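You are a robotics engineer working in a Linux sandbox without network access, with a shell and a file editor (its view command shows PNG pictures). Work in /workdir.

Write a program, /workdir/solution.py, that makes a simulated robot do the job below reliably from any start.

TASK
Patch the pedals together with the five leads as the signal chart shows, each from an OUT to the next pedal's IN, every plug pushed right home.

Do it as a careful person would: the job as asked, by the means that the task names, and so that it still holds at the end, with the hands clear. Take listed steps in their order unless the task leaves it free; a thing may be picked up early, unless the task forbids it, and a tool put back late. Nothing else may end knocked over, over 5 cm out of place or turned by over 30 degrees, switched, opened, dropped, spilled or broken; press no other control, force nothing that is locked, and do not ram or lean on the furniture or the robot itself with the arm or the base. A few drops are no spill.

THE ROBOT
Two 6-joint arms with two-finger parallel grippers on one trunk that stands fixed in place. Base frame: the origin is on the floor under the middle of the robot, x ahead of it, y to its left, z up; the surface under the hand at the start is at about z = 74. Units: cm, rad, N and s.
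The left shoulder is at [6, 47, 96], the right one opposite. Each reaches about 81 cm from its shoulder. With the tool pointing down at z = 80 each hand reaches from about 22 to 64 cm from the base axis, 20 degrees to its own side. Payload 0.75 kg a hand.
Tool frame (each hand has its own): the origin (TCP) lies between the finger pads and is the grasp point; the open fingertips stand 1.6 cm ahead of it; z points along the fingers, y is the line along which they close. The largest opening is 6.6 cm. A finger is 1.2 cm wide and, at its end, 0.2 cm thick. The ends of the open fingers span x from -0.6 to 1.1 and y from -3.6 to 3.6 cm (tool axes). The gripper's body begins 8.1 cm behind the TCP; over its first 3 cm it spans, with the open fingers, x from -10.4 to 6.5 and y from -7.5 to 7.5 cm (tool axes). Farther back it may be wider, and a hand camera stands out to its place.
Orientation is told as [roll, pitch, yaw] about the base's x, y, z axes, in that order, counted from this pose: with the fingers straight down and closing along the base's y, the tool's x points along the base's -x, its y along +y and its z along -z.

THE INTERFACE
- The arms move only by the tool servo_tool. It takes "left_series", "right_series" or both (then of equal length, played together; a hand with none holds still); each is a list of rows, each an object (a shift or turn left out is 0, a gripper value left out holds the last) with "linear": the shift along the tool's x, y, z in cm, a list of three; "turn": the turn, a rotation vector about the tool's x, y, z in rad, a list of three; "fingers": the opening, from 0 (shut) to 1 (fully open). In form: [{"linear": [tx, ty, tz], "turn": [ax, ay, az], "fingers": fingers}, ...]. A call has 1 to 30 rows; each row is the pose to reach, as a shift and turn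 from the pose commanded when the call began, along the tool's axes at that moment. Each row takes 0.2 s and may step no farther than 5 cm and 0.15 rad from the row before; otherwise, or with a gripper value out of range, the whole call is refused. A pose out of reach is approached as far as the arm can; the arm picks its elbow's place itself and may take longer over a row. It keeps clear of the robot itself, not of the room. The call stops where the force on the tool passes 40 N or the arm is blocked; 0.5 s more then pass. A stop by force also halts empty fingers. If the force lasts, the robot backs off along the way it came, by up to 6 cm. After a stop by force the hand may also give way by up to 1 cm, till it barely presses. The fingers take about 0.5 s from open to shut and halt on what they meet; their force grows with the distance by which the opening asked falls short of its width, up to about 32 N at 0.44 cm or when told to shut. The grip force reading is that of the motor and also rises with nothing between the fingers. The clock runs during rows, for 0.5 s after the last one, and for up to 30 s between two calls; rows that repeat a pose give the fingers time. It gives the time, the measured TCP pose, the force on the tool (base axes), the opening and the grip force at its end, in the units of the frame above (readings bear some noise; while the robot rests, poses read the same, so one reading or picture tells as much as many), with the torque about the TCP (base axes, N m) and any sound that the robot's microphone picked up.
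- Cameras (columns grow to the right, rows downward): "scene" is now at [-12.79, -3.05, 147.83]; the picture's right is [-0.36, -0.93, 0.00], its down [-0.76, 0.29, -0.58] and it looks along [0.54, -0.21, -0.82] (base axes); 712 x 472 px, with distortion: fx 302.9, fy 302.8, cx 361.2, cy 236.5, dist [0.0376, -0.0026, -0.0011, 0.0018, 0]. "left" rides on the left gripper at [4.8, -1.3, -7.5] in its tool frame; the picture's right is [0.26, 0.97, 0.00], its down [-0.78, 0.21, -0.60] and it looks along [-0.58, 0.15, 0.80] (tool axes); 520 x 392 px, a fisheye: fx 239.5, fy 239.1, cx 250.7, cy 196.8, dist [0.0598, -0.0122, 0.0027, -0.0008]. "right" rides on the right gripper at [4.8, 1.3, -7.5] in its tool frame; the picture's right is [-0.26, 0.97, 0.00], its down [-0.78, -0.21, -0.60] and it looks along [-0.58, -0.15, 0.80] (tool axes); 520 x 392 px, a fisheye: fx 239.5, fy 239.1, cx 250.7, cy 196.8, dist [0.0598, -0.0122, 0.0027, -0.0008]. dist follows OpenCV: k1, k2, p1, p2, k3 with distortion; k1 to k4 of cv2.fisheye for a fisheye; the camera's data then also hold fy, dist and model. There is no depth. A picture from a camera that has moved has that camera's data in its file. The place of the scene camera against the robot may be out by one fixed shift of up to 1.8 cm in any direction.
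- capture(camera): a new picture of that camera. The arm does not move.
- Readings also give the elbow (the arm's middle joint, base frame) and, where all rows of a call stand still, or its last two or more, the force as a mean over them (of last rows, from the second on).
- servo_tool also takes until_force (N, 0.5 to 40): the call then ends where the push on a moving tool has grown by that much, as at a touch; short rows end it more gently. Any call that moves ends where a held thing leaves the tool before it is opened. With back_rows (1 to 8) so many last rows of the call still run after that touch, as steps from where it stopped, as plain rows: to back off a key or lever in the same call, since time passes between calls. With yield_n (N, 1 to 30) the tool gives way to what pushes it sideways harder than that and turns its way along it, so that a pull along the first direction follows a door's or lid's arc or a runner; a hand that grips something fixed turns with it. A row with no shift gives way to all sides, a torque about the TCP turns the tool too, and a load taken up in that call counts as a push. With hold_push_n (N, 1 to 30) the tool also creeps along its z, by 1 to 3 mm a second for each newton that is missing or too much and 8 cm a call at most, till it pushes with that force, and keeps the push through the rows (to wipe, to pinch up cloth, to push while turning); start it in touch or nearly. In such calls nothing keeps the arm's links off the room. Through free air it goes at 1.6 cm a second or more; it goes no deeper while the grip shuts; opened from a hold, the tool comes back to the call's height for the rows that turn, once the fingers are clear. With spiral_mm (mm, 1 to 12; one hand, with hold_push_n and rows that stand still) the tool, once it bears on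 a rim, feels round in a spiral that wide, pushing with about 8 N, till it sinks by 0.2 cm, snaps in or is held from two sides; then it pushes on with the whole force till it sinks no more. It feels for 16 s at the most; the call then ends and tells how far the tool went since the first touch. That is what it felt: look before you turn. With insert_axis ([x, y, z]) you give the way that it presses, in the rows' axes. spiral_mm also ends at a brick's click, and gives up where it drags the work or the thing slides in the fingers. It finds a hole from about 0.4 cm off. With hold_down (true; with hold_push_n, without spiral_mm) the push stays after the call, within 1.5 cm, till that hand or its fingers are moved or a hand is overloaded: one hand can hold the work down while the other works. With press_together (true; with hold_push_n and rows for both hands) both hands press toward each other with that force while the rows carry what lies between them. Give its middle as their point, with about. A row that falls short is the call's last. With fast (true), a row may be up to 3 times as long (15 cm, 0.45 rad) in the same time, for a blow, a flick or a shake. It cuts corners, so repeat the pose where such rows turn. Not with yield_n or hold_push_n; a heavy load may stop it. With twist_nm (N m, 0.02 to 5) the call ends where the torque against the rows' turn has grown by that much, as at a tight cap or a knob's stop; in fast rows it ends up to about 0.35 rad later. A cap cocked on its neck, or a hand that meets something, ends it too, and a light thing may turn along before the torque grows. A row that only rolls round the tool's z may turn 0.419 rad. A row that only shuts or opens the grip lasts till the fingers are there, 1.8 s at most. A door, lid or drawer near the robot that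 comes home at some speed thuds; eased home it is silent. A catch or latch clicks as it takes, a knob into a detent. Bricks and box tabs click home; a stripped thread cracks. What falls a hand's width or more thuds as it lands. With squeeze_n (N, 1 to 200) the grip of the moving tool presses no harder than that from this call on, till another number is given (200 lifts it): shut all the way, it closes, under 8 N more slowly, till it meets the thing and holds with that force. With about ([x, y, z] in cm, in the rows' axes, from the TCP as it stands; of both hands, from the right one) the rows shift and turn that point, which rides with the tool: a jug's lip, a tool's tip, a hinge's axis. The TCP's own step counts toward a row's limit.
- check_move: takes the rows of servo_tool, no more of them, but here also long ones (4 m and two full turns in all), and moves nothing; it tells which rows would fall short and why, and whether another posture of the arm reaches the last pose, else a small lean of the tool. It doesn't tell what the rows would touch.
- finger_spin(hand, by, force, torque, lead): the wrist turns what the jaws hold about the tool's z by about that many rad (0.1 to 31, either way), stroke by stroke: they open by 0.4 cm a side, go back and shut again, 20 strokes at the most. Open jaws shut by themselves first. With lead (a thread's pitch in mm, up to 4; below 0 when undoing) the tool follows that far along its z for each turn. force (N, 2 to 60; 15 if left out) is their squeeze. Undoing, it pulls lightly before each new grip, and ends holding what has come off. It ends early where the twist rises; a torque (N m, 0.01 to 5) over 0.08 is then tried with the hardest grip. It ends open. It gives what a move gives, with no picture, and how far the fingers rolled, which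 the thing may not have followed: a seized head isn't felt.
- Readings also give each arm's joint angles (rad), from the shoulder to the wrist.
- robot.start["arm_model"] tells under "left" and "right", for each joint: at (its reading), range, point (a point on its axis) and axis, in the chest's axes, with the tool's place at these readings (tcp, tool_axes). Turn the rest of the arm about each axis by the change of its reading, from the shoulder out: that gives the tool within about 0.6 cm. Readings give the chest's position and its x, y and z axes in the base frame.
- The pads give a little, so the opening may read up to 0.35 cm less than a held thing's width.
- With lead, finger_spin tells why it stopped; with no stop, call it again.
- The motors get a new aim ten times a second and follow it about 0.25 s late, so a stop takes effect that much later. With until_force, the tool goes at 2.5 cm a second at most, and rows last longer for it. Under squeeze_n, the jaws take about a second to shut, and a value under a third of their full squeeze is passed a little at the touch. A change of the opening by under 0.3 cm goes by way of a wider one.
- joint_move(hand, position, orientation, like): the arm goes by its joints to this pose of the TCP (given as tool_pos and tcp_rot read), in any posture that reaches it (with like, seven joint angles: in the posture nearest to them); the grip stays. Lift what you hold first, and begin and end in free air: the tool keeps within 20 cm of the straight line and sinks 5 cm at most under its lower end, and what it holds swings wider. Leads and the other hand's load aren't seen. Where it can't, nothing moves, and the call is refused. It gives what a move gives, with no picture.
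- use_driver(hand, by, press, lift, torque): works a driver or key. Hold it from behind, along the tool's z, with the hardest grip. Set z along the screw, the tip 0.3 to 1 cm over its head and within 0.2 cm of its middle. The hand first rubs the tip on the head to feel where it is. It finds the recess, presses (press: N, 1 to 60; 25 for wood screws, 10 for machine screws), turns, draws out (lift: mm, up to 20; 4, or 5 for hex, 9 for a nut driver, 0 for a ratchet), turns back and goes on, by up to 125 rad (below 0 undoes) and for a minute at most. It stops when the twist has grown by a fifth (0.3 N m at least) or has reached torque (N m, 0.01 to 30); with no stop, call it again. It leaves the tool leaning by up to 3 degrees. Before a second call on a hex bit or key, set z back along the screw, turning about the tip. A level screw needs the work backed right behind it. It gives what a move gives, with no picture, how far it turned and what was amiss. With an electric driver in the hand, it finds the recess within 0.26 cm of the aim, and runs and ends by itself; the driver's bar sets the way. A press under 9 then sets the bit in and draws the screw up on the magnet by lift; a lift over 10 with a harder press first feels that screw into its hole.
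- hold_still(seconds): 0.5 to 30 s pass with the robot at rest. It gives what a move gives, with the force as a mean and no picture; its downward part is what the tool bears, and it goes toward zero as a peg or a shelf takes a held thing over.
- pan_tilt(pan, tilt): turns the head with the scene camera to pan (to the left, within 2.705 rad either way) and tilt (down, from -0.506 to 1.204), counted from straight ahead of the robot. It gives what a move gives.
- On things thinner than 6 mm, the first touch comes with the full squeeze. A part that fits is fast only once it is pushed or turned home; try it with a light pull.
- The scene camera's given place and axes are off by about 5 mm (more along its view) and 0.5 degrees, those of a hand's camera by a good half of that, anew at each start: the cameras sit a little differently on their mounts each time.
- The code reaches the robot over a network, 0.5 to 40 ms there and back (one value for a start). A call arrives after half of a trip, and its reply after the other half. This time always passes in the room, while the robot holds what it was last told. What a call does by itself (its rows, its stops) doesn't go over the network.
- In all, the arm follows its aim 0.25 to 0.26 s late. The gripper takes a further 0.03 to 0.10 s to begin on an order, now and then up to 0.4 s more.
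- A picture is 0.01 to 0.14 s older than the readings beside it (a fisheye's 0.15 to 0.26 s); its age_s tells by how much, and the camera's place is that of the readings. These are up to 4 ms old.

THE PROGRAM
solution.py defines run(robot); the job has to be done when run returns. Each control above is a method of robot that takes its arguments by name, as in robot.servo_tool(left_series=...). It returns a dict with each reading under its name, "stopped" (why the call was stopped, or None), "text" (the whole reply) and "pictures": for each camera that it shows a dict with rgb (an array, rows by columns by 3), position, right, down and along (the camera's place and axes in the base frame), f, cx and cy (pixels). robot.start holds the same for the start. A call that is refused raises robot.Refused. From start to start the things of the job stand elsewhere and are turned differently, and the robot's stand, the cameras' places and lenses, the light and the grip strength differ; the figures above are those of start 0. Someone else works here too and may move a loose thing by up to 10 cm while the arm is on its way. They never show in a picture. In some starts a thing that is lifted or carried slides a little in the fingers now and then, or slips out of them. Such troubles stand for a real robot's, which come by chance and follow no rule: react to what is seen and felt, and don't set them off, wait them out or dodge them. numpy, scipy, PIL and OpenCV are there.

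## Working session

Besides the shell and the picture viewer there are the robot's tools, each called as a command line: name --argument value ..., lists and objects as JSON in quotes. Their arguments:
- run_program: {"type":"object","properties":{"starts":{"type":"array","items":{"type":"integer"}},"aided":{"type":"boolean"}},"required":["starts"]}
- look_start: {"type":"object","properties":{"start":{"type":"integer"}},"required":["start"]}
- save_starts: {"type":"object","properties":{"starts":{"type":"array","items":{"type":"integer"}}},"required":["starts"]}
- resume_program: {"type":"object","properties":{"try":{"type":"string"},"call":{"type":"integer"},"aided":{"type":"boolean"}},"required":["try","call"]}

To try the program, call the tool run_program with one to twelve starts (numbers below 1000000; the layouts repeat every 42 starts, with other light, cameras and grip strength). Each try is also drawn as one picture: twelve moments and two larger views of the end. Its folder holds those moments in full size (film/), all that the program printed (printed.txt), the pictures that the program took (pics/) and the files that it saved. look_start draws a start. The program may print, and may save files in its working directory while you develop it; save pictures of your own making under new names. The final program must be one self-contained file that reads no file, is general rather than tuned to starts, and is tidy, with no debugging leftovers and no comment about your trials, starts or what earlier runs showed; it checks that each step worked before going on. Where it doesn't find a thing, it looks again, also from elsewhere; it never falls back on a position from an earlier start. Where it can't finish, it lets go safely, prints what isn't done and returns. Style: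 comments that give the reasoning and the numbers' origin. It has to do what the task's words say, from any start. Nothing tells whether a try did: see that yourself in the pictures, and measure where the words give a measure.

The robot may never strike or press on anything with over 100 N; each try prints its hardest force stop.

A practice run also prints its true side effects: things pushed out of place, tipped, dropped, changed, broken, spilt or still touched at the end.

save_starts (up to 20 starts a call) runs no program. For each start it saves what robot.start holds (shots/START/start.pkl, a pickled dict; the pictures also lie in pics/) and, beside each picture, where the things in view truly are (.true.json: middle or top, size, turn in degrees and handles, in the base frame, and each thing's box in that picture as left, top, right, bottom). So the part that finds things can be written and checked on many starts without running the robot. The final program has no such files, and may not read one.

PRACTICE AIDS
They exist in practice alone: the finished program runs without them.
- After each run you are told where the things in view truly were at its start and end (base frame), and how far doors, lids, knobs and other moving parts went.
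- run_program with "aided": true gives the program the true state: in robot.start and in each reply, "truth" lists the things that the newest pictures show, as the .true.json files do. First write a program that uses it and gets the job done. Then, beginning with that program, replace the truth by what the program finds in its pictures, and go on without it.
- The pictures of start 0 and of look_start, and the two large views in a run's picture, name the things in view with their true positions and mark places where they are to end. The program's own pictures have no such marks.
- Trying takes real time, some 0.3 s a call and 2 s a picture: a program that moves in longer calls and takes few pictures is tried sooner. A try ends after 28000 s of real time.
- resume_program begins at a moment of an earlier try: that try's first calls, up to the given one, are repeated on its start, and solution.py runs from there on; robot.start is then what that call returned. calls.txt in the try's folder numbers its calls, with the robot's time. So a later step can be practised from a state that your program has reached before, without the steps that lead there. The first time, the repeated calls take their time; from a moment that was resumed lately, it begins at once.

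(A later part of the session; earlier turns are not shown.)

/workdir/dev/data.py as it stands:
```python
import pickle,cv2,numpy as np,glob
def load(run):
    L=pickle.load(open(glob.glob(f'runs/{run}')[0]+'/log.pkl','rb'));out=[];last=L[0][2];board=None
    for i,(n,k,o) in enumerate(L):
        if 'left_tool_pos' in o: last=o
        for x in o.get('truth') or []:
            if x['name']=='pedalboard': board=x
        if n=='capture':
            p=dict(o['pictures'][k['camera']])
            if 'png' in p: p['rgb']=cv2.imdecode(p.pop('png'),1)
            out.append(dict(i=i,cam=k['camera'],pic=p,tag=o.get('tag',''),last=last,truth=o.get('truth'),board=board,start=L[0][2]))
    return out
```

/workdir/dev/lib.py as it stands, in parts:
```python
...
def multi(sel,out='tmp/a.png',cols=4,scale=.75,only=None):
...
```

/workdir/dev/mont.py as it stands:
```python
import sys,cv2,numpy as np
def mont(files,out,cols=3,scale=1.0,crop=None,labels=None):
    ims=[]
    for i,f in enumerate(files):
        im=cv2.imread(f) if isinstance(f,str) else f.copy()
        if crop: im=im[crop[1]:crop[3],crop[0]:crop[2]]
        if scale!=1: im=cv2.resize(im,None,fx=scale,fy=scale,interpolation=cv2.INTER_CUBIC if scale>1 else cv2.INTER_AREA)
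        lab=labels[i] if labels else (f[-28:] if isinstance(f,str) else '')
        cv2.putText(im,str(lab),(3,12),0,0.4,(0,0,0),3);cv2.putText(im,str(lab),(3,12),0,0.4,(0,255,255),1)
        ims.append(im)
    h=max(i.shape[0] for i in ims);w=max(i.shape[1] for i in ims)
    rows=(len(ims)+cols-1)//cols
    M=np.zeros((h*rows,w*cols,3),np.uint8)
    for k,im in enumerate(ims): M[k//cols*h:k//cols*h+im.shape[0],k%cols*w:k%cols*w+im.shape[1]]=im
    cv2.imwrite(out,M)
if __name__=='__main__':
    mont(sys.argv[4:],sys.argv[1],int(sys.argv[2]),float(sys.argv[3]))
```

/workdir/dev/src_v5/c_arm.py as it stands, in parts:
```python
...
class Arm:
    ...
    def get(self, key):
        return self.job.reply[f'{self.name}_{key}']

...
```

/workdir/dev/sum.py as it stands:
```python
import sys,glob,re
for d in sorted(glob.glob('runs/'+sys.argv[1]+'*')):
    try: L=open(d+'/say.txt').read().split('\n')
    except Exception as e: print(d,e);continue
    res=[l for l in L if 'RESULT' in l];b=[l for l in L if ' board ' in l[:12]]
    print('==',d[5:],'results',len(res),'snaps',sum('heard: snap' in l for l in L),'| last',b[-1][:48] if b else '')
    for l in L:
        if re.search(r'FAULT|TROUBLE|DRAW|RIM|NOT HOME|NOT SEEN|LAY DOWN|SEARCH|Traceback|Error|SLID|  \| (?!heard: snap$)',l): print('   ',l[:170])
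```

run_program --starts '[295,296,298,300,302,305,309,311,312,314]' --aided true

```text
start 295: the program ran to its end; ended at 1003 s after 635 calls; force stops 8, the hardest at 42 N; side effects: none; picture: runs/026_start295/film.png
truly, at the start (base frame, cm): red patch lead middle [20.5, 34.0, 74.3]; red plug middle [31.3, 39.6, 74.6], turned -75.0 degrees; red plug middle [32.6, 34.6, 74.6], turned -75.0 degrees; yellow patch lead middle [25.0, 24.5, 74.3]; yellow plug middle [37.1, 24.1, 74.6], turned -104.0 degrees; yellow plug middle [35.8, 19.1, 74.6], turned -104.0 degrees; blue patch lead middle [22.2, 3.2, 74.5]; blue plug middle [31.7, 10.6, 74.6], turned -64.0 degrees; blue plug middle [33.9, 5.9, 74.6], turned -64.0 degrees; white patch lead middle [19.9, 0.4, 74.4]; white plug middle [31.9, 0.9, 74.6], turned -98.0 degrees; white plug middle [31.1, -4.3, 74.6], turned -101.0 degrees; green patch lead middle [24.8, -20.2, 74.3]; green plug middle [33.6, -11.9, 74.6], turned -59.0 degrees; green plug middle [36.3, -16.4, 74.6], turned -59.0 degrees; pedalboard middle [49.6, 11.5, 78.5], turned -92.0 degrees
truly, at the end (base frame, cm): red patch lead middle [32.8, 25.8, 77.2]; red plug middle [44.2, 32.9, 78.6], turned -92.0 degrees; red plug middle [43.7, 18.1, 78.6], turned -92.0 degrees; yellow patch lead middle [32.6, 21.3, 76.7]; yellow plug middle [44.0, 27.3, 78.6], turned -92.0 degrees; yellow plug middle [43.6, 14.5, 78.6], turned -92.0 degrees; blue patch lead middle [32.5, 16.8, 76.9]; blue plug middle [43.9, 23.7, 78.6], turned -92.0 degrees; blue plug middle [43.4, 8.9, 78.6], turned -92.0 degrees; white patch lead middle [32.1, -1.7, 76.5]; white plug middle [43.2, 5.3, 78.6], turned -92.0 degrees; white plug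 middle [42.7, -9.5, 78.6], turned -92.0 degrees; green patch lead middle [31.5, -6.2, 77.1]; green plug middle [43.0, -0.3, 78.6], turned -93.0 degrees; green plug middle [42.6, -13.1, 78.6], turned -92.0 degrees; valve holder middle [36.5, -75.4, 75.3], turned -90.0 degrees
All five leads are patched, and every plug was seen right home.
4 troubles

start 296: the program ran to its end; ended at 1053 s after 641 calls; force stops 1, the hardest at 40 N; side effects: none; picture: runs/026_start296/film.png
truly, at the start (base frame, cm): red patch lead middle [23.4, 32.1, 74.3]; red plug middle [35.3, 29.9, 74.6], turned -113.0 degrees; red plug middle [33.2, 25.1, 74.6], turned -113.0 degrees; yellow patch lead middle [24.4, 12.2, 74.3]; yellow plug middle [34.5, 18.8, 74.6], turned -69.0 degrees; yellow plug middle [36.4, 13.9, 74.6], turned -69.0 degrees; blue patch lead middle [28.1, 1.3, 74.4]; blue plug middle [38.9, 7.0, 74.6], turned -74.0 degrees; blue plug middle [40.1, 2.0, 74.6], turned -74.0 degrees; white patch lead middle [33.2, -3.5, 74.5]; white plug middle [44.1, -8.3, 74.6], turned -125.0 degrees; white plug middle [42.1, -11.5, 74.6], turned -120.0 degrees; green patch lead middle [32.6, -27.3, 74.3]; green plug middle [44.6, -26.0, 74.6], turned -96.0 degrees; green plug middle [44.0, -31.2, 74.6], turned -96.0 degrees; pedalboard middle [57.2, 0.3, 78.5], turned -91.0 degrees
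truly, at the end (base frame, cm): red patch lead middle [39.9, 14.3, 77.1]; red plug middle [51.1, 21.6, 78.6], turned -91.0 degrees; red plug middle [50.9, 6.8, 78.6], turned -91.0 degrees; yellow patch lead middle [39.6, 9.8, 77.1]; yellow plug middle [51.0, 16.0, 78.6], turned -91.0 degrees; yellow plug middle [50.8, 3.2, 78.6], turned -91.0 degrees; blue patch lead middle [39.9, 5.3, 76.5]; blue plug middle [51.0, 12.4, 78.6], turned -91.0 degrees; blue plug middle [50.7, -2.4, 78.6], turned -91.0 degrees; white patch lead middle [39.7, -13.4, 76.4]; white plug middle [50.6, -6.0, 78.6], turned -91.0 degrees; white plug middle [50.4, -20.8, 78.6], turned -91.0 degrees; green patch lead middle [39.1, -17.8, 77.2]; green plug middle [50.5, -11.6, 78.6], turned -91.0 degrees; green plug middle [50.3, -24.4, 78.6], turned -91.0 degrees; valve holder middle [41.5, -80.4, 75.3], turned -90.0 degrees
All five leads are patched, and every plug was seen right home.
4 troubles

start 298: the program ran to its end; ended at 1015 s after 613 calls; force stops 0; side effects: none; picture: runs/026_start298/film.png
truly, at the start (base frame, cm): red patch lead middle [25.2, 16.1, 74.3]; red plug middle [36.4, 20.6, 74.6], turned -80.0 degrees; red plug middle [37.3, 15.5, 74.6], turned -80.0 degrees; yellow patch lead middle [21.7, 7.9, 74.3]; yellow plug middle [33.2, 11.6, 74.6], turned -85.0 degrees; yellow plug middle [33.6, 6.4, 74.6], turned -85.0 degrees; blue patch lead middle [23.4, -9.4, 74.4]; blue plug middle [33.1, -3.6, 74.6], turned -78.0 degrees; blue plug middle [36.0, -8.1, 74.6], turned -73.0 degrees; white patch lead middle [22.1, -12.7, 74.5]; white plug middle [33.5, -16.2, 74.7], turned -120.0 degrees; white plug middle [31.4, -20.3, 74.6], turned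 -118.0 degrees; green patch lead middle [33.5, -41.9, 74.3]; green plug middle [42.8, -34.3, 74.6], turned -63.0 degrees; green plug middle [45.2, -38.9, 74.6], turned -63.0 degrees; pedalboard middle [50.9, -1.3, 78.5], turned -91.0 degrees
truly, at the end (base frame, cm): red patch lead middle [33.7, 12.5, 76.7]; red plug middle [44.7, 19.9, 78.6], turned -90.0 degrees; red plug middle [44.6, 5.2, 78.6], turned -91.0 degrees; yellow patch lead middle [33.6, 8.2, 76.4]; yellow plug middle [44.7, 14.3, 78.6], turned -90.0 degrees; yellow plug middle [44.5, 1.6, 78.6], turned -91.0 degrees; blue patch lead middle [33.5, 3.7, 76.9]; blue plug middle [44.6, 10.7, 78.6], turned -90.0 degrees; blue plug middle [44.5, -4.0, 78.6], turned -91.0 degrees; white patch lead middle [33.5, -14.9, 76.6]; white plug middle [44.4, -7.7, 78.6], turned -90.0 degrees; white plug middle [44.3, -22.4, 78.6], turned -91.0 degrees; green patch lead middle [33.0, -19.6, 77.1]; green plug middle [44.4, -13.3, 78.6], turned -90.0 degrees; green plug middle [44.2, -26.0, 78.6], turned -91.0 degrees; scrap tray middle [31.5, 75.3, 75.5], turned -90.0 degrees
All five leads are patched, and every plug was seen right home.
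5 troubles

start 300: the program ran to its end; ended at 926 s after 560 calls; force stops 2, the hardest at 40 N; side effects: none; picture: runs/026_start300/film.png
truly, at the start (base frame, cm): red patch lead middle [23.9, 45.0, 74.3]; red plug middle [35.6, 42.0, 74.6], turned -117.0 degrees; red plug middle [33.2, 37.3, 74.6], turned -117.0 degrees; yellow patch lead middle [23.6, 28.7, 74.3]; yellow plug middle [35.6, 27.7, 74.6], turned -107.0 degrees; yellow plug middle [34.1, 22.7, 74.6], turned -107.0 degrees; blue patch lead middle [30.4, 13.1, 74.3]; blue plug middle [42.1, 16.3, 74.6], turned -87.0 degrees; blue plug middle [42.4, 11.1, 74.6], turned -87.0 degrees; white patch lead middle [27.3, -2.3, 74.5]; white plug middle [36.8, 5.1, 74.6], turned -64.0 degrees; white plug middle [39.1, 0.4, 74.6], turned -64.0 degrees; green patch lead middle [22.8, -5.2, 74.4]; green plug middle [34.3, -8.5, 74.6], turned -118.0 degrees; green plug middle [31.9, -13.3, 74.6], turned -118.0 degrees; pedalboard middle [54.3, 11.7, 78.5], turned -91.0 degrees
truly, at the end (base frame, cm): red patch lead middle [37.0, 25.8, 77.2]; red plug middle [48.3, 33.0, 78.6], turned -91.0 degrees; red plug middle [48.0, 18.2, 78.6], turned -92.0 degrees; yellow patch lead middle [36.8, 21.2, 77.1]; yellow plug middle [48.2, 27.4, 78.6], turned -91.0 degrees; yellow plug middle [47.9, 14.6, 78.6], turned -92.0 degrees; blue patch lead middle [36.9, 16.8, 76.9]; blue plug middle [48.1, 23.8, 78.6], turned -91.0 degrees; blue plug middle [47.8, 9.0, 78.6], turned -92.0 degrees; white patch lead middle [36.4, -6.3, 76.4]; white plug middle [47.6, -0.2, 78.6], turned -91.0 degrees; white plug middle [47.3, -13.0, 78.6], turned -92.0 degrees; green patch lead middle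 [36.6, -1.9, 76.7]; green plug middle [47.7, 5.4, 78.6], turned -91.0 degrees; green plug middle [47.4, -9.4, 78.6], turned -92.0 degrees; valve holder middle [41.5, -70.4, 75.3], turned -90.0 degrees
All five leads are patched, and every plug was seen right home.
2 troubles

start 302: the program ran to its end; ended at 973 s after 594 calls; force stops 1, the hardest at 40 N; side effects: none; picture: runs/026_start302/film.png
truly, at the start (base frame, cm): red patch lead middle [47.5, 38.7, 74.3]; red plug middle [58.2, 44.4, 74.6], turned -75.0 degrees; red plug middle [59.6, 39.3, 74.6], turned -75.0 degrees; yellow patch lead middle [35.5, 25.6, 74.3]; yellow plug middle [47.3, 23.1, 74.6], turned -114.0 degrees; yellow plug middle [45.1, 18.4, 74.6], turned -114.0 degrees; blue patch lead middle [31.4, 12.2, 74.3]; blue plug middle [43.4, 10.6, 74.6], turned -110.0 degrees; blue plug middle [41.6, 5.7, 74.6], turned -110.0 degrees; white patch lead middle [35.5, -11.7, 74.3]; white plug middle [46.2, -6.1, 74.6], turned -75.0 degrees; white plug middle [47.6, -11.1, 74.6], turned -74.0 degrees; green patch lead middle [33.0, -26.7, 74.3]; green plug middle [42.0, -18.7, 74.6], turned -61.0 degrees; green plug middle [44.6, -23.3, 74.6], turned -60.0 degrees; pedalboard middle [60.1, 4.3, 78.5], turned -88.0 degrees
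truly, at the end (base frame, cm): red patch lead middle [43.1, 12.9, 77.7]; red plug middle [53.5, 6.9, 78.6], turned -88.0 degrees; red plug middle [53.1, 19.7, 78.6], turned -87.0 degrees; yellow patch lead middle [42.3, 17.4, 76.7]; yellow plug middle [52.9, 25.3, 78.6], turned -88.0 degrees; yellow plug middle [53.4, 10.5, 78.6], turned -88.0 degrees; blue patch lead middle [42.5, 8.2, 76.7]; blue plug middle [53.2, 16.1, 78.6], turned -88.0 degrees; blue plug middle [53.7, 1.3, 78.6], turned -89.0 degrees; white patch lead middle [43.2, -9.5, 76.6]; white plug middle [53.8, -2.3, 78.6], turned -88.0 degrees; white plug middle [54.3, -17.1, 78.6], turned -88.0 degrees; green patch lead middle [43.0, -14.6, 77.1]; green plug middle [54.0, -7.9, 78.6], turned -88.0 degrees; green plug middle [54.5, -20.7, 78.6], turned -88.0 degrees; valve holder middle [46.5, -75.4, 75.3], turned -90.0 degrees
All five leads are patched, and every plug was seen right home.
5 troubles

start 305: the program ran to its end; ended at 1129 s after 663 calls; force stops 0; side effects: none; picture: runs/026_start305/film.png
truly, at the start (base frame, cm): red patch lead middle [19.0, 45.3, 74.3]; red plug middle [30.7, 42.3, 74.6], turned -117.0 degrees; red plug middle [28.4, 37.6, 74.6], turned -117.0 degrees; yellow patch lead middle [18.5, 25.8, 74.3]; yellow plug middle [30.3, 28.0, 74.6], turned -92.0 degrees; yellow plug middle [30.2, 22.8, 74.6], turned -92.0 degrees; blue patch lead middle [23.4, 10.3, 74.3]; blue plug middle [34.5, 15.0, 74.6], turned -80.0 degrees; blue plug middle [35.6, 10.0, 74.6], turned -78.0 degrees; white patch lead middle [21.0, 7.9, 74.5]; white plug middle [32.4, 3.6, 74.6], turned -124.0 degrees; white plug middle [29.1, -1.0, 74.6], turned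 -122.0 degrees; green patch lead middle [22.7, -7.7, 74.3]; green plug middle [34.0, -12.0, 74.6], turned -123.0 degrees; green plug middle [31.1, -16.4, 74.6], turned -123.0 degrees; pedalboard middle [51.3, 17.8, 78.5], turned -93.0 degrees
truly, at the end (base frame, cm): red patch lead middle [32.8, 25.9, 76.0]; red plug middle [45.1, 24.5, 78.6], turned -93.0 degrees; red plug middle [41.8, 18.9, 74.7], turned -111.0 degrees; yellow patch lead middle [32.3, 28.6, 75.9]; yellow plug middle [45.6, 33.7, 78.6], turned -93.0 degrees; yellow plug middle [38.8, 18.2, 75.0], turned -107.0 degrees; blue patch lead middle [34.1, 23.2, 76.7]; blue plug middle [45.5, 30.1, 78.6], turned -93.0 degrees; blue plug middle [44.7, 15.3, 78.6], turned -93.0 degrees; white patch lead middle [33.2, 4.9, 76.7]; white plug middle [44.5, 11.7, 78.6], turned -92.0 degrees; white plug middle [43.8, -3.1, 78.6], turned -93.0 degrees; green patch lead middle [32.7, 0.3, 77.2]; green plug middle [44.3, 6.1, 78.6], turned -93.0 degrees; green plug middle [43.6, -6.7, 78.6], turned -93.0 degrees; valve holder middle [36.5, -70.4, 75.3], turned -90.0 degrees
Not done: the red plug is not where it seemed to be. Jacks without their plug: TUNER OUT.

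start 309: the program ran to its end; ended at 870 s after 542 calls; force stops 10, the hardest at 40 N; side effects: none; picture: runs/026_start309/film.png
truly, at the start (base frame, cm): red patch lead middle [31.9, 40.9, 74.3]; red plug middle [43.4, 37.2, 74.6], turned -120.0 degrees; red plug middle [40.8, 32.7, 74.6], turned -120.0 degrees; yellow patch lead middle [30.3, 18.4, 74.3]; yellow plug middle [41.2, 23.6, 74.6], turned -77.0 degrees; yellow plug middle [42.4, 18.5, 74.6], turned -77.0 degrees; blue patch lead middle [28.7, 6.6, 74.3]; blue plug middle [39.5, 12.2, 74.6], turned -75.0 degrees; blue plug middle [40.8, 7.1, 74.6], turned -75.0 degrees; white patch lead middle [29.1, -17.8, 74.3]; white plug middle [37.5, -9.2, 74.6], turned -57.0 degrees; white plug middle [40.4, -13.5, 74.6], turned -56.0 degrees; green patch lead middle [44.1, -29.4, 74.3]; green plug middle [56.1, -28.1, 74.6], turned -96.0 degrees; green plug middle [55.6, -33.3, 74.6], turned -96.0 degrees; pedalboard middle [56.6, 9.3, 78.5], turned -89.0 degrees
truly, at the end (base frame, cm): red patch lead middle [39.8, 18.2, 77.5]; red plug middle [50.1, 12.0, 78.6], turned -90.0 degrees; red plug middle [49.9, 24.7, 78.6], turned -88.0 degrees; yellow patch lead middle [39.1, 22.7, 76.5]; yellow plug middle [49.8, 30.3, 78.6], turned -89.0 degrees; yellow plug middle [50.0, 15.6, 78.6], turned -89.0 degrees; blue patch lead middle [38.9, 13.6, 77.2]; blue plug middle [49.9, 21.1, 78.6], turned -89.0 degrees; blue plug middle [50.2, 6.4, 78.6], turned -89.0 degrees; white patch lead middle [39.3, -4.6, 77.1]; white plug middle [50.2, 2.7, 78.6], turned -89.0 degrees; white plug middle [50.4, -12.0, 78.6], turned -89.0 degrees; green patch lead middle [39.2, -9.3,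 77.1]; green plug middle [50.3, -2.8, 78.6], turned -89.0 degrees; green plug middle [50.5, -15.6, 78.6], turned -88.0 degrees; valve holder middle [41.5, -80.4, 75.3], turned -90.0 degrees
All five leads are patched, and every plug was seen right home.
3 troubles

start 311: the program ran to its end; ended at 950 s after 587 calls; force stops 2, the hardest at 40 N; side effects: none; picture: runs/026_start311/film.png
truly, at the start (base frame, cm): red patch lead middle [25.5, 36.8, 74.3]; red plug middle [37.0, 33.2, 74.6], turned -120.0 degrees; red plug middle [34.4, 28.7, 74.6], turned -120.0 degrees; yellow patch lead middle [20.2, 5.8, 74.3]; yellow plug middle [30.8, 11.5, 74.6], turned -74.0 degrees; yellow plug middle [32.3, 6.5, 74.6], turned -74.0 degrees; blue patch lead middle [20.6, -2.7, 74.3]; blue plug middle [32.6, -1.2, 74.6], turned -95.0 degrees; blue plug middle [32.1, -6.4, 74.6], turned -95.0 degrees; white patch lead middle [24.1, -7.7, 74.5]; white plug middle [35.4, -12.0, 74.6], turned -123.0 degrees; white plug middle [32.5, -16.4, 74.6], turned -123.0 degrees; green patch lead middle [25.0, -32.6, 74.3]; green plug middle [36.8, -29.8, 74.6], turned -89.0 degrees; green plug middle [36.9, -35.0, 74.6], turned -89.0 degrees; pedalboard middle [50.1, -1.0, 78.5], turned -86.0 degrees
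truly, at the end (base frame, cm): red patch lead middle [31.5, 11.6, 78.8]; red plug middle [42.2, 19.7, 78.6], turned -86.0 degrees; red plug middle [43.3, 5.0, 78.6], turned -87.0 degrees; yellow patch lead middle [31.8, 7.0, 77.1]; yellow plug middle [42.7, 14.1, 78.6], turned -86.0 degrees; yellow plug middle [43.5, 1.4, 78.6], turned -87.0 degrees; blue patch lead middle [32.1, 2.2, 78.7]; blue plug middle [42.9, 10.5, 78.6], turned -86.0 degrees; blue plug middle [43.9, -4.2, 78.6], turned -86.0 degrees; white patch lead middle [33.8, -16.3, 76.3]; white plug middle [44.1, -7.8, 78.6], turned -86.0 degrees; white plug middle [45.0, -22.6, 78.6], turned -87.0 degrees; green patch lead middle [33.6, -20.5, 77.1]; green plug middle [44.5, -13.4, 78.6], turned -86.0 degrees; green plug middle [45.3, -26.2, 78.6], turned -87.0 degrees; scrap tray middle [31.5, 80.3, 75.5], turned -90.0 degrees
All five leads are patched, and every plug was seen right home.
4 troubles

start 312: the program ran to its end; ended at 929 s after 563 calls; force stops 3, the hardest at 40 N; side effects: none; picture: runs/026_start312/film.png
truly, at the start (base frame, cm): red patch lead middle [44.7, 43.1, 74.3]; red plug middle [56.7, 41.9, 74.6], turned -108.0 degrees; red plug middle [55.1, 37.0, 74.6], turned -108.0 degrees; yellow patch lead middle [33.8, 31.1, 74.3]; yellow plug middle [45.3, 27.3, 74.6], turned -121.0 degrees; yellow plug middle [42.6, 22.8, 74.6], turned -121.0 degrees; blue patch lead middle [32.7, 10.0, 74.3]; blue plug middle [44.8, 8.6, 74.6], turned -109.0 degrees; blue plug middle [43.1, 3.7, 74.6], turned -109.0 degrees; white patch lead middle [27.2, -12.0, 74.3]; white plug middle [39.2, -10.7, 74.6], turned -96.0 degrees; white plug middle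 [38.7, -15.9, 74.6], turned -96.0 degrees; green patch lead middle [30.8, -30.7, 74.3]; green plug middle [41.7, -25.5, 74.6], turned -77.0 degrees; green plug middle [42.9, -30.6, 74.6], turned -77.0 degrees; pedalboard middle [56.9, 0.6, 78.5], turned -90.0 degrees
truly, at the end (base frame, cm): red patch lead middle [39.4, 14.3, 77.0]; red plug middle [50.5, 21.8, 78.6], turned -90.0 degrees; red plug middle [50.5, 7.0, 78.6], turned -90.0 degrees; yellow patch lead middle [39.2, 9.7, 77.1]; yellow plug middle [50.5, 16.2, 78.6], turned -90.0 degrees; yellow plug middle [50.5, 3.4, 78.6], turned -90.0 degrees; blue patch lead middle [39.5, 5.0, 76.5]; blue plug middle [50.5, 12.6, 78.6], turned -90.0 degrees; blue plug middle [50.4, -2.2, 78.6], turned -90.0 degrees; white patch lead middle [39.4, -13.3, 77.2]; white plug middle [50.5, -5.8, 78.6], turned -90.0 degrees; white plug middle [50.4, -20.6, 78.6], turned -90.0 degrees; green patch lead middle [39.1, -17.7, 77.2]; green plug middle [50.5, -11.4, 78.6], turned -90.0 degrees; green plug middle [50.4, -24.2, 78.6], turned -90.0 degrees
All five leads are patched, and every plug was seen right home.
5 troubles

start 314: the program ran to its end; ended at 947 s after 578 calls; force stops 6, the hardest at 40 N; side effects: none; picture: runs/026_start314/film.png
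truly, at the start (base frame, cm): red patch lead middle [30.4, 30.6, 74.3]; red plug middle [39.9, 38.1, 74.6], turned -64.0 degrees; red plug middle [42.2, 33.4, 74.6], turned -64.0 degrees; yellow patch lead middle [32.7, 21.3, 74.3]; yellow plug middle [44.4, 24.2, 74.6], turned -89.0 degrees; yellow plug middle [44.5, 19.0, 74.6], turned -88.0 degrees; blue patch lead middle [28.3, -0.4, 74.5]; blue plug middle [40.2, 2.7, 74.6], turned -87.0 degrees; blue plug middle [40.1, -2.0, 74.6], turned -85.0 degrees; white patch lead middle [34.2, -3.5, 74.7]; white plug middle [44.1, -8.3, 74.7], turned 72.0 degrees; white plug middle [42.6, -11.8, 74.7], turned 38.0 degrees; green patch lead middle [22.1, -20.7, 74.3]; green plug middle [33.8, -17.7, 74.6], turned -88.0 degrees; green plug middle [34.0, -22.9, 74.6], turned -88.0 degrees; pedalboard middle [57.0, 2.0, 78.5], turned -92.0 degrees
truly, at the end (base frame, cm): red patch lead middle [39.9, 16.2, 77.1]; red plug middle [51.1, 23.4, 78.6], turned -91.0 degrees; red plug middle [50.7, 8.6, 78.6], turned -92.0 degrees; yellow patch lead middle [39.5, 11.8, 77.0]; yellow plug middle [51.0, 17.8, 78.6], turned -91.0 degrees; yellow plug middle [50.6, 5.0, 78.6], turned -92.0 degrees; blue patch lead middle [39.8, 7.2, 76.5]; blue plug middle [50.9, 14.2, 78.6], turned -91.0 degrees; blue plug middle [50.4, -0.6, 78.6], turned -92.0 degrees; white patch lead middle [40.1, -11.5, 77.7]; white plug middle [50.3, -4.2, 78.6], turned 90.0 degrees; white plug middle [49.9, -19.0, 78.6], turned 88.0 degrees; green patch lead middle [38.8, -15.2, 77.0]; green plug middle [50.2, -9.8, 78.6], turned -92.0 degrees; green plug middle [49.8, -22.6, 78.6], turned -92.0 degrees; valve holder middle [41.5, -80.4, 75.3],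 turned -90.0 degrees
All five leads are patched, and every plug was seen right home.
4 troubles
```

```bash
cd /workdir && python3 dev/sum.py 026 | grep -v "SEARCH\|stopped in" | cut -c1-125 | awk '/^==/{p=($2 ~ /305|298|302/)} /^==/||p'
```

```text
== 026_start295 results 9 snaps 10 | last 599 board 0.94 [ 0.37 -0.04  0.    0.  ] [(50.0,
== 026_start296 results 10 snaps 10 | last 619 board 0.95 [ 0.02 -0.01  0.    0.  ] [(57.3,
== 026_start298 results 10 snaps 10 | last 591 board 0.94 [ 0.02 -0.02  0.    0.  ] [(51.0,
    98 LAY DOWN white [ 37.55 -20.25  74.65  -0.85]
    101 TROUBLE the white plug has slid in the fingers
    162 FAULT drop at 1 [ 38.19 -11.33  82.98  -0.01]
    163      | heard: thud
    166 TROUBLE the green plug slipped out of the fingers
    275 FAULT drop at 4 [41.45 15.43 78.59 -0.02]
    279 TROUBLE the yellow plug slipped out of the fingers
    306   in hand -0.10 nod -0.07 score 0.62 SLID
    332 FAULT moved [7.01 0.28 0.  ]
    335 TROUBLE the yellow plug is not where it seemed to be
    447 FAULT slide at 1 0.82 0.11
    449   in hand -0.95 nod -0.03 score 0.66 SLID
    449 LAY DOWN red [38.   20.09 74.65  0.83]
    452 TROUBLE the red plug has slid in the fingers
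== 026_start300 results 10 snaps 10 | last 538 board 0.94 [ 0.04  0.    0.   -0.  ] [(54.4,
== 026_start302 results 10 snaps 10 | last 572 board 0.95 [ 0.02 -0.01  0.    0.  ] [(60.1,
    94 FAULT drop at 4 [50.08 18.01 78.57  0.04]
    98 TROUBLE the blue plug slipped out of the fingers
    141 FAULT moved [-3.28  3.43  0.  ]
    144 TROUBLE the white plug is not where it seemed to be
    207 FAULT slide at 1 0.83 0.02
    209   in hand -0.85 nod 0.00 score 0.62 SLID
    209 LAY DOWN white [ 47.59 -12.97  74.65  -0.73]
    212 TROUBLE the white plug has slid in the fingers
    318 FAULT drop at 4 [ 51.25 -18.82  78.59   0.04]
    322 TROUBLE the green plug slipped out of the fingers
    326 DRAW OUT 6.765248414630401 -0.6000000000000001 [-3.63  1.98  0.15] [-6.   -0.21 -0.  ]
    337 TROUBLE the green plug had to be drawn into the open
== 026_start305 results 9 snaps 9 | last 657 board 0.94 [ 0.03 -0.02  0.    0.  ] [(51.4,
    103 FAULT slide at 2 0.6 0.08
    115 RIM
    117   in hand -0.57 nod -0.08 score 0.69 SLID
    340 FAULT drop at 1 [36.04  6.97 82.82 -0.05]
    341      | heard: thud
    344 TROUBLE the green plug slipped out of the fingers
    455   in hand -0.03 nod -0.06 score 0.77 SLID
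    455 FAULT drop at 1 [36.83 25.65 83.06 -0.04]
    456      | heard: thud
    459 TROUBLE the red plug slipped out of the fingers
    512 FAULT moved [2.15 2.63 0.  ]
    515 TROUBLE the red plug is not where it seemed to be
    526 DRAW OUT 19.48914686646243 -0.6000000000000001 [-4.13  0.14  0.15] [-6.    0.24  0.  ]
    537 TROUBLE the red plug had to be drawn into the open
    541 DRAW OUT 22.710592075475212 -0.6000000000000001 [-4.03  0.91  0.15] [-5.99  0.25  0.  ]
    553 TROUBLE the red plug had to be drawn into the open
    588 TROUBLE no loose red plug is to be seen
    593 TROUBLE the red plug is not where it seemed to be
    599 TROUBLE the red plug is not where it seemed to be
    604 TROUBLE the red plug is not where it seemed to be
    611 DRAW OUT 36.004330080573375 11.391690515443234 [-3.3  -1.16  0.  ] [-5.99  0.25  0.  ]
    621      | heard: pop
    622 TROUBLE the red plug had to be drawn into the open
    628 TROUBLE the red plug is not where it seemed to be
    640 DRAW OUT 19.23025031521206 4.474525289524189 [-4.09  0.29  0.  ] [-5.99  0.25  0.  ]
    650 TROUBLE the red plug had to be drawn into the open
    655 TROUBLE the red plug is not where it seemed to be
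    660 TROUBLE the red plug is not where it seemed to be
== 026_start309 results 10 snaps 10 | last 520 board 0.94 [ 0.03  0.    0.   -0.  ] [(56.6,
== 026_start311 results 10 snaps 10 | last 565 board 0.94 [ 0.03 -0.    0.    0.  ] [(50.2,
== 026_start312 results 10 snaps 10 | last 541 board 0.94 [0.02 0.   0.   0.  ] [(57.0, 0.6
== 026_start314 results 10 snaps 10 | last 556 board 0.94 [ 0.03  0.    0.   -0.  ] [(57.0,
```

View /workdir/runs/026_start305/film.png

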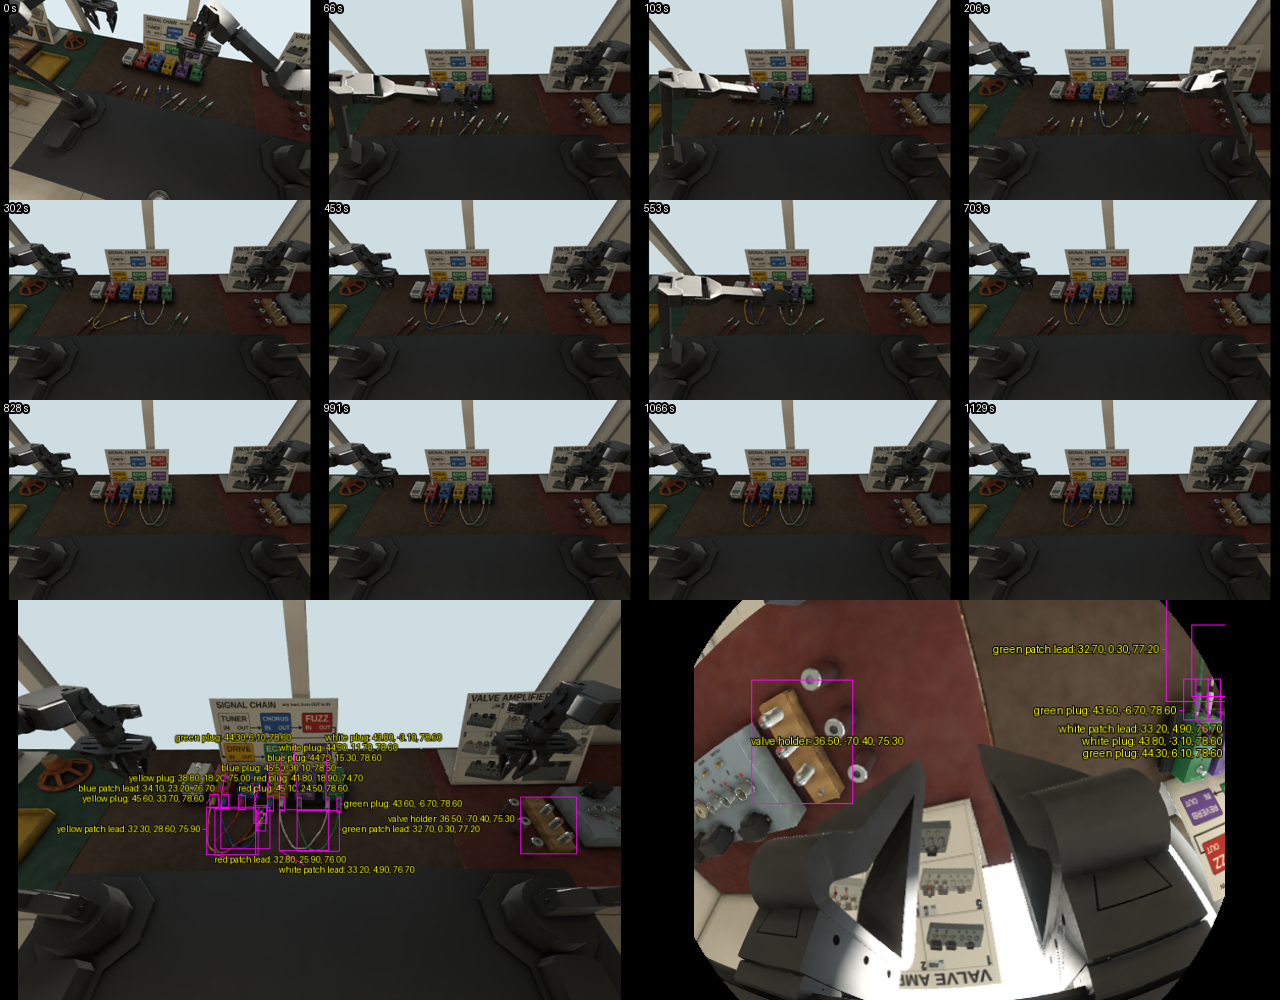

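```bash
cd /workdir && awk '$1>=459' runs/026_start305/say.txt | grep -v "SEARCH" | sed 's/ rot .* F / F /' | grep -v "push\|rings" | cut -c1-150 | head -120; python3 - <<'E'
exec(open('/workdir/dev/lib.py').read())
L=pickle.load(open('runs/026_start305/log.pkl','rb'))
for i in (461,512,526,541,556,611,640):
    for k in range(i,0,-1):
        P=[(x['name'],x['centre'],x.get('yaw',0)+90) for x in L[k][2].get('truth') or [] if x['name']=='red plug']
        if P: print(i,k,P);break
multi([('026_start305',[463,526,541,556,593,599,611,640])],cols=3,scale=.9)
E
```

```text
459 TROUBLE the red plug slipped out of the fingers
460 left to [ 33.  44. 100.] err [-0.08 -0.15 -0.29] F [ 1. -1. -8.] 
461 board 0.94 [ 0.   -0.01  0.    0.  ] [(51.4, 17.8, 78.5, -3.0, 0)]
461   seen red [34.48 42.71 74.65  0.66] 0.73
461 plan 0.8 red 0 4  snag [0]
461 choose [(0.4, 'left', array([18.,  0., -0.]))]
462 left to [33.4 41.8 83.3] err [ 0.23 -0.04  0.26] F [2. 0. 6.] 
463   hover [34.51 42.58 74.65  0.69] 0.84
465 left to [33.4 41.7 77.5] err [0.04 0.11 0.01] F [2. 0. 6.] 
467   low [34.53 42.66 74.65  0.69] 0.71 grip -1.5 2.5 0.0
468 left to [33.4 41.8 77.3] err [0.09 0.   0.02] F [-8.  2.  4.] 
469 left to [33.4 41.8 76.8] err [ 0.13 -0.02  0.09] F [ 2. -1.  5.] 
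470 left to [33.4 41.8 76.6] err [ 0.14 -0.06  0.08] F [ 3. -0.  5.] 
471 left to [33.4 41.8 76.3] err [ 0.08 -0.04  0.01] F [ 0. -2.  6.] 
472 left to [33.4 41.8 76. ] err [ 0.12 -0.07  0.14] F [-3. -2. 15.] 
473 left to [33.4 41.8 75.7] err [ 0.14 -0.08  0.42] F [-8. -3. 27.] 
474   touch 0.28 usual 0.34
476   held 1.16 [ 0.05  0.06 -0.01  0.  ] 0.61 [(35.8, 40.9, 74.6, 39.0, 90), (39.5, 23.1, 74.7, -15.0, 86)]
477 left to [35.5 25.4 84.6] err [-0.1   0.29 -0.27] F [-8.  9.  2.] 
478   in hand 0.03 nod 0.00 score 0.65 
479 left to [36.4 25.4 80.1] err [-0.04 -0.09  0.14] F [-10.   8.   3.] 
480   in hand 0.03 nod 0.00 score 0.69 
481 left to [38.  26.4 80.1] err [-0.01  0.06 -0.03] F [-8.  5.  5.] 
482 left to [38.9 26.4 80.1] err [-0.03  0.1  -0.04] F [-10.   7.   4.] 
483 left to [39.5 26.4 80.1] err [-0.07  0.06  0.  ] F [-9.  7.  4.] 
483   aim 0 0 [-0.57  0.07  0.  ] TRUE d -0.55 l -0.02 v 0.00 yaw 0 tilt 90
498      | heard: snap
501 choose [(0.0, 'left', array([18., -0.]))]
502 left to [41.4 26.3 86.8] err [ 0.13 -0.09  0.13] F [12. -7. -6.] 
503   seat 4 [ 0.1   0.   -0.01  0.  ] 0.6 TRUE d 2.86 l -0.04 v -0.06 yaw 0 tilt 91
503 RESULT red 4
504 left to [ 33.  44. 100.] err [-0.03 -0.12 -0.17] F [ 3. -1. -7.] 
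505 board 0.94 [ 0.03 -0.02  0.    0.  ] [(51.4, 17.8, 78.5, -3.0, 0)]
506 left to [41.5 35.2 89.1] err [-0.14  0.31 -0.05] F [-15.   5.  -0.] 
508 left to [30.6 35.7 89.1] err [ 0.24 -0.04  0.11] F [14. -4. -2.] 
510 left to [41.  21.2 89.1] err [-0.01  0.09  0.02] F [-16.  11.  -1.] 
511   seen red [41.85 25.49 74.65 -0.02] 0.7
512 left to [ 33.  44. 100.] err [-0.08 -0.12 -0.05] F [12. -3.  1.] 
512 FAULT moved [2.15 2.63 0.  ]
512 choose [(19.4, 'left', array([ 32.,   9., -20.]))]
512 choose [(17.8, 'left', array([32.,  9.]))]
512 choose [(0.3, 'left', array([11., -0.]))]
513 left to [42.1 27.9 83.6] err [ 0.17 -0.05  0.26] F [ 1. -1.  6.] 
514   hover [42.15 25.02 74.65  0.03] 0.58
515 TROUBLE the red plug is not where it seemed to be
516 left to [ 33.  44. 100.] err [-0.13 -0.02 -0.2 ] F [ 1. -1. -9.] 
517 board 0.94 [ 0.03 -0.02  0.    0.  ] [(51.4, 17.8, 78.5, -3.0, 0)]
518 left to [41.5 35.2 89.1] err [0.21 0.22 0.03] F [-16.   5.  -0.] 
520 left to [30.6 35.7 89.1] err [-0.01  0.04 -0.26] F [14. -4. -3.] 
522 left to [41.  21.2 89.1] err [ 0.08  0.13 -0.03] F [-17.  12.  -1.] 
523   seen red [41.85 25.46 74.65 -0.02] 0.69
524 left to [ 33.  44. 100.] err [-0.09 -0.16  0.02] F [12. -3.  4.] 
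524 choose [(17.7, 'left', array([11., -9., -0.]))]
524 choose [(17.7, 'left', array([11., -9.]))]
524 choose [(0.3, 'left', array([11., -0.]))]
525 left to [40.5 25.7 83.5] err [ 0.17 -0.08  0.14] F [ 3. -2.  6.] 
526   hover [41.85 25.16 74.65 -0.03] 0.71
526 DRAW OUT 19.48914686646243 -0.6000000000000001 [-4.13  0.14  0.15] [-6.    0.24  0.  ]
528 left to [36.5 25.5 77.6] err [ 0.12 -0.14  0.18] F [ 4. -0.  6.] 
530 left to [36.5 25.5 76.9] err [ 0.23 -0.31  0.24] F [-7.  5.  9.] 
531 left to [36.5 25.5 76.6] err [ 0.07 -0.29  0.21] F [ 3. -6.  8.] 
532 left to [36.5 25.5 76.3] err [ 0.12 -0.31  0.32] F [-8.  5.  8.] 
533 left to [36.5 25.5 76. ] err [ 0.13 -0.28  0.25] F [ 1. -2. 11.] 
534   touch 0.34 usual 0.28
536 left to [30.5 25.7 76.9] err [ 0.    0.15 -0.37] F [11. -7. -8.] 
537 TROUBLE the red plug had to be drawn into the open
538 left to [ 33.  44. 100.] err [-0.1  -0.2  -0.39] F [-5.  0. -7.] 
539 board 0.94 [ 0.03 -0.02  0.    0.  ] [(51.4, 17.8, 78.5, -3.0, 0)]
539   seen red [41.27 22.37 74.65 -0.2 ] 0.65
539 choose [(15.3, 'left', array([11.,  9., -0.]))]
539 choose [(15.2, 'left', array([18.,  9.]))]
539 choose [(0.3, 'left', array([11., -0.]))]
540 left to [40.  22.4 83.5] err [0.11 0.1  0.15] F [ 3. -1.  4.] 
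541   hover [41.42 22.09 74.65 -0.23] 0.74
541 DRAW OUT 22.710592075475212 -0.6000000000000001 [-4.03  0.91  0.15] [-5.99  0.25  0.  ]
543 left to [36.1 23.1 77.6] err [ 0.1  -0.16  0.12] F [ 2. -2.  8.] 
545 left to [36.1 23.1 76.9] err [ 0.08 -0.18  0.17] F [ 3. -4.  8.] 
546 left to [36.1 23.1 76.6] err [ 0.12 -0.22  0.2 ] F [ 2. -3.  8.] 
547 left to [36.1 23.1 76.3] err [ 0.16 -0.09  0.34] F [-2.  1.  8.] 
548 left to [36.1 23.1 76. ] err [ 0.15 -0.18  0.4 ] F [-0. -1. 12.] 
549 left to [36.1 23.1 75.7] err [ 0.24 -0.29  0.57] F [-4.  4. 17.] 
550   touch 0.39 usual 0.28
552 left to [30.1 23.4 76.9] err [-0.11  0.21 -0.41] F [  9. -10.  -8.] 
553 TROUBLE the red plug had to be drawn into the open
554 left to [ 33.  44. 100.] err [-0.19 -0.18 -0.04] F [-2. -1. -9.] 
555 board 0.94 [-0.01 -0.02  0.    0.  ] [(51.4, 17.8, 78.5, -3.0, 0)]
556 left to [41.5 35.2 89.1] err [ 0.18  0.22 -0.02] F [-16.   5.  -1.] 
558 left to [30.5 35.7 89.1] err [ 0.01  0.14 -0.28] F [14. -4. -2.] 
560 left to [40.9 21.2 89.1] err [0.06 0.09 0.  ] F [-17.  10.  -1.] 
562 left to [42.1 49.2 89.1] err [ 0.05 -0.13 -0.03] F [-11.  -2.   1.] 
564 left to [30.  21.7 89.1] err [0.09 0.02 0.03] F [-10.   9.  -0.] 
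566 left to [31.1 49.6 89.1] err [ 0.05 -0.05 -0.13] F [-2. -1. -1.] 
568 left to [37.3 10.3 89.2] err [-0.09  0.18 -0.1 ] F [-13.  13.  -1.] 
570 left to [42.7 51.2 89.1] err [ 0.11 -0.14  0.25] F [-14.  -0.   0.] 
572 left to [51.4 51.2 89.7] err [-0.17  0.13 -0.07] F [-19.  -1.  -1.] 
574 left to [29.4  7.7 89.1] err [ 0.27  0.22 -0.29] F [-12.  17.  -2.] 
576 left to [31.7 51.2 89.1] err [ 0.09 -0.23  0.18] F [-12.  -2.  -1.] 
578 left to [ 33.  44. 100.] err [-0.15  0.28 -0.05] F [ 1.  1. -6.] 
579 right to [36.6 -9.2 89.5] err [ 0.24 -0.28  0.03] F [-13. -14.  -1.] 
581 right to [28.7 -8.8 88.8] err [0.1  0.15 0.09] F [12. 14. -4.] 
583 right to [ 39.1 -23.2  88.8] err [-0.03  0.14 -0.13] F [-14.  -8.   0.] 
585 right to [ 48.2 -23.8  88.9] err [-0.1   0.08  0.01] F [-16.  -6.   0.] 
587 right to [ 28.1 -22.8  88.8] err [0.25 0.03 0.03] F [11.  7. -4.] 
588 TROUBLE no loose red plug is to be seen
589 right to [ 33. -44. 100.] err [-0.04  0.08 -0.26] F [ 4.  1. -4.] 
590 board 0.94 [ 0.03 -0.02  0.    0.  ] [(51.4, 17.8, 78.5, -3.0, 0)]
590   seen red [36.71 30.95 74.65  1.98] 0.51
590 choose [(4.8, 'left', array([-3.,  0., -0.]))]
591 left to [37.1 30.  83.1] err [ 0.16 -0.35  0.34] F [ 2. -1.  5.] 
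592   hover [36.28 28.68 74.65  2.27] 0.35
593 TROUBLE the red plug is not where it seemed to be
595 left to [ 33.  44. 100.] err [ 0.02  0.03 -0.08] F [ 1. -1. -8.] 
596 board 0.94 [ 0.03 -0.02  0.    0.  ] [(51.4, 17.8, 78.5, -3.0, 0)]
596   seen red [27.92 26.52 74.65 -1.02] 0.49
596 choose [(1.6, 'left', array([ 4.,  0., -0.]))]
597 left to [27.3 27.5 83.2] err [ 0.15 -0.04  0.1 ] F [ 3. -1.  7.] 
598   hover [27.5  26.02 74.65 -0.93] 0.35
599 TROUBLE the red plug is not where it seemed to be
600 left to [ 33.  44. 100.] err [-0.14 -0.14 -0.08] F [-7.  1. -6.] 
601 board 0.94 [ 0.03 -0.02  0.    0.  ] [(51.4, 17.8, 78.5, -3.0, 0)]
461 461 [('red plug', [35.8, 40.9, 74.6], 39.0), ('red plug', [39.5, 23.1, 74.7], -15.0)]
512 512 [('red plug', [45.1, 24.5, 78.6], -3.0), ('red plug', [43.0, 23.4, 74.6], -2.0)]
526 526 [('red plug', [45.1, 24.5, 78.6], -3.0), ('red plug', [43.0, 23.4, 74.6], -2.0)]
541 541 [('red plug', [45.1, 24.5, 78.6], -3.0), ('red plug', [42.4, 20.3, 74.6], -13.0)]
556 556 [('red plug', [45.1, 24.5, 78.6], -3.0), ('red plug', [43.9, 21.6, 74.7], -11.0)]
611 611 [('red plug', [45.1, 24.5, 78.6], -3.0), ('red plug', [43.9, 21.6, 74.7], -11.0)]
640 640 [('red plug', [45.1, 24.5, 78.6], -3.0), ('red plug', [44.5, 22.1, 74.6], -5.0)]
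```

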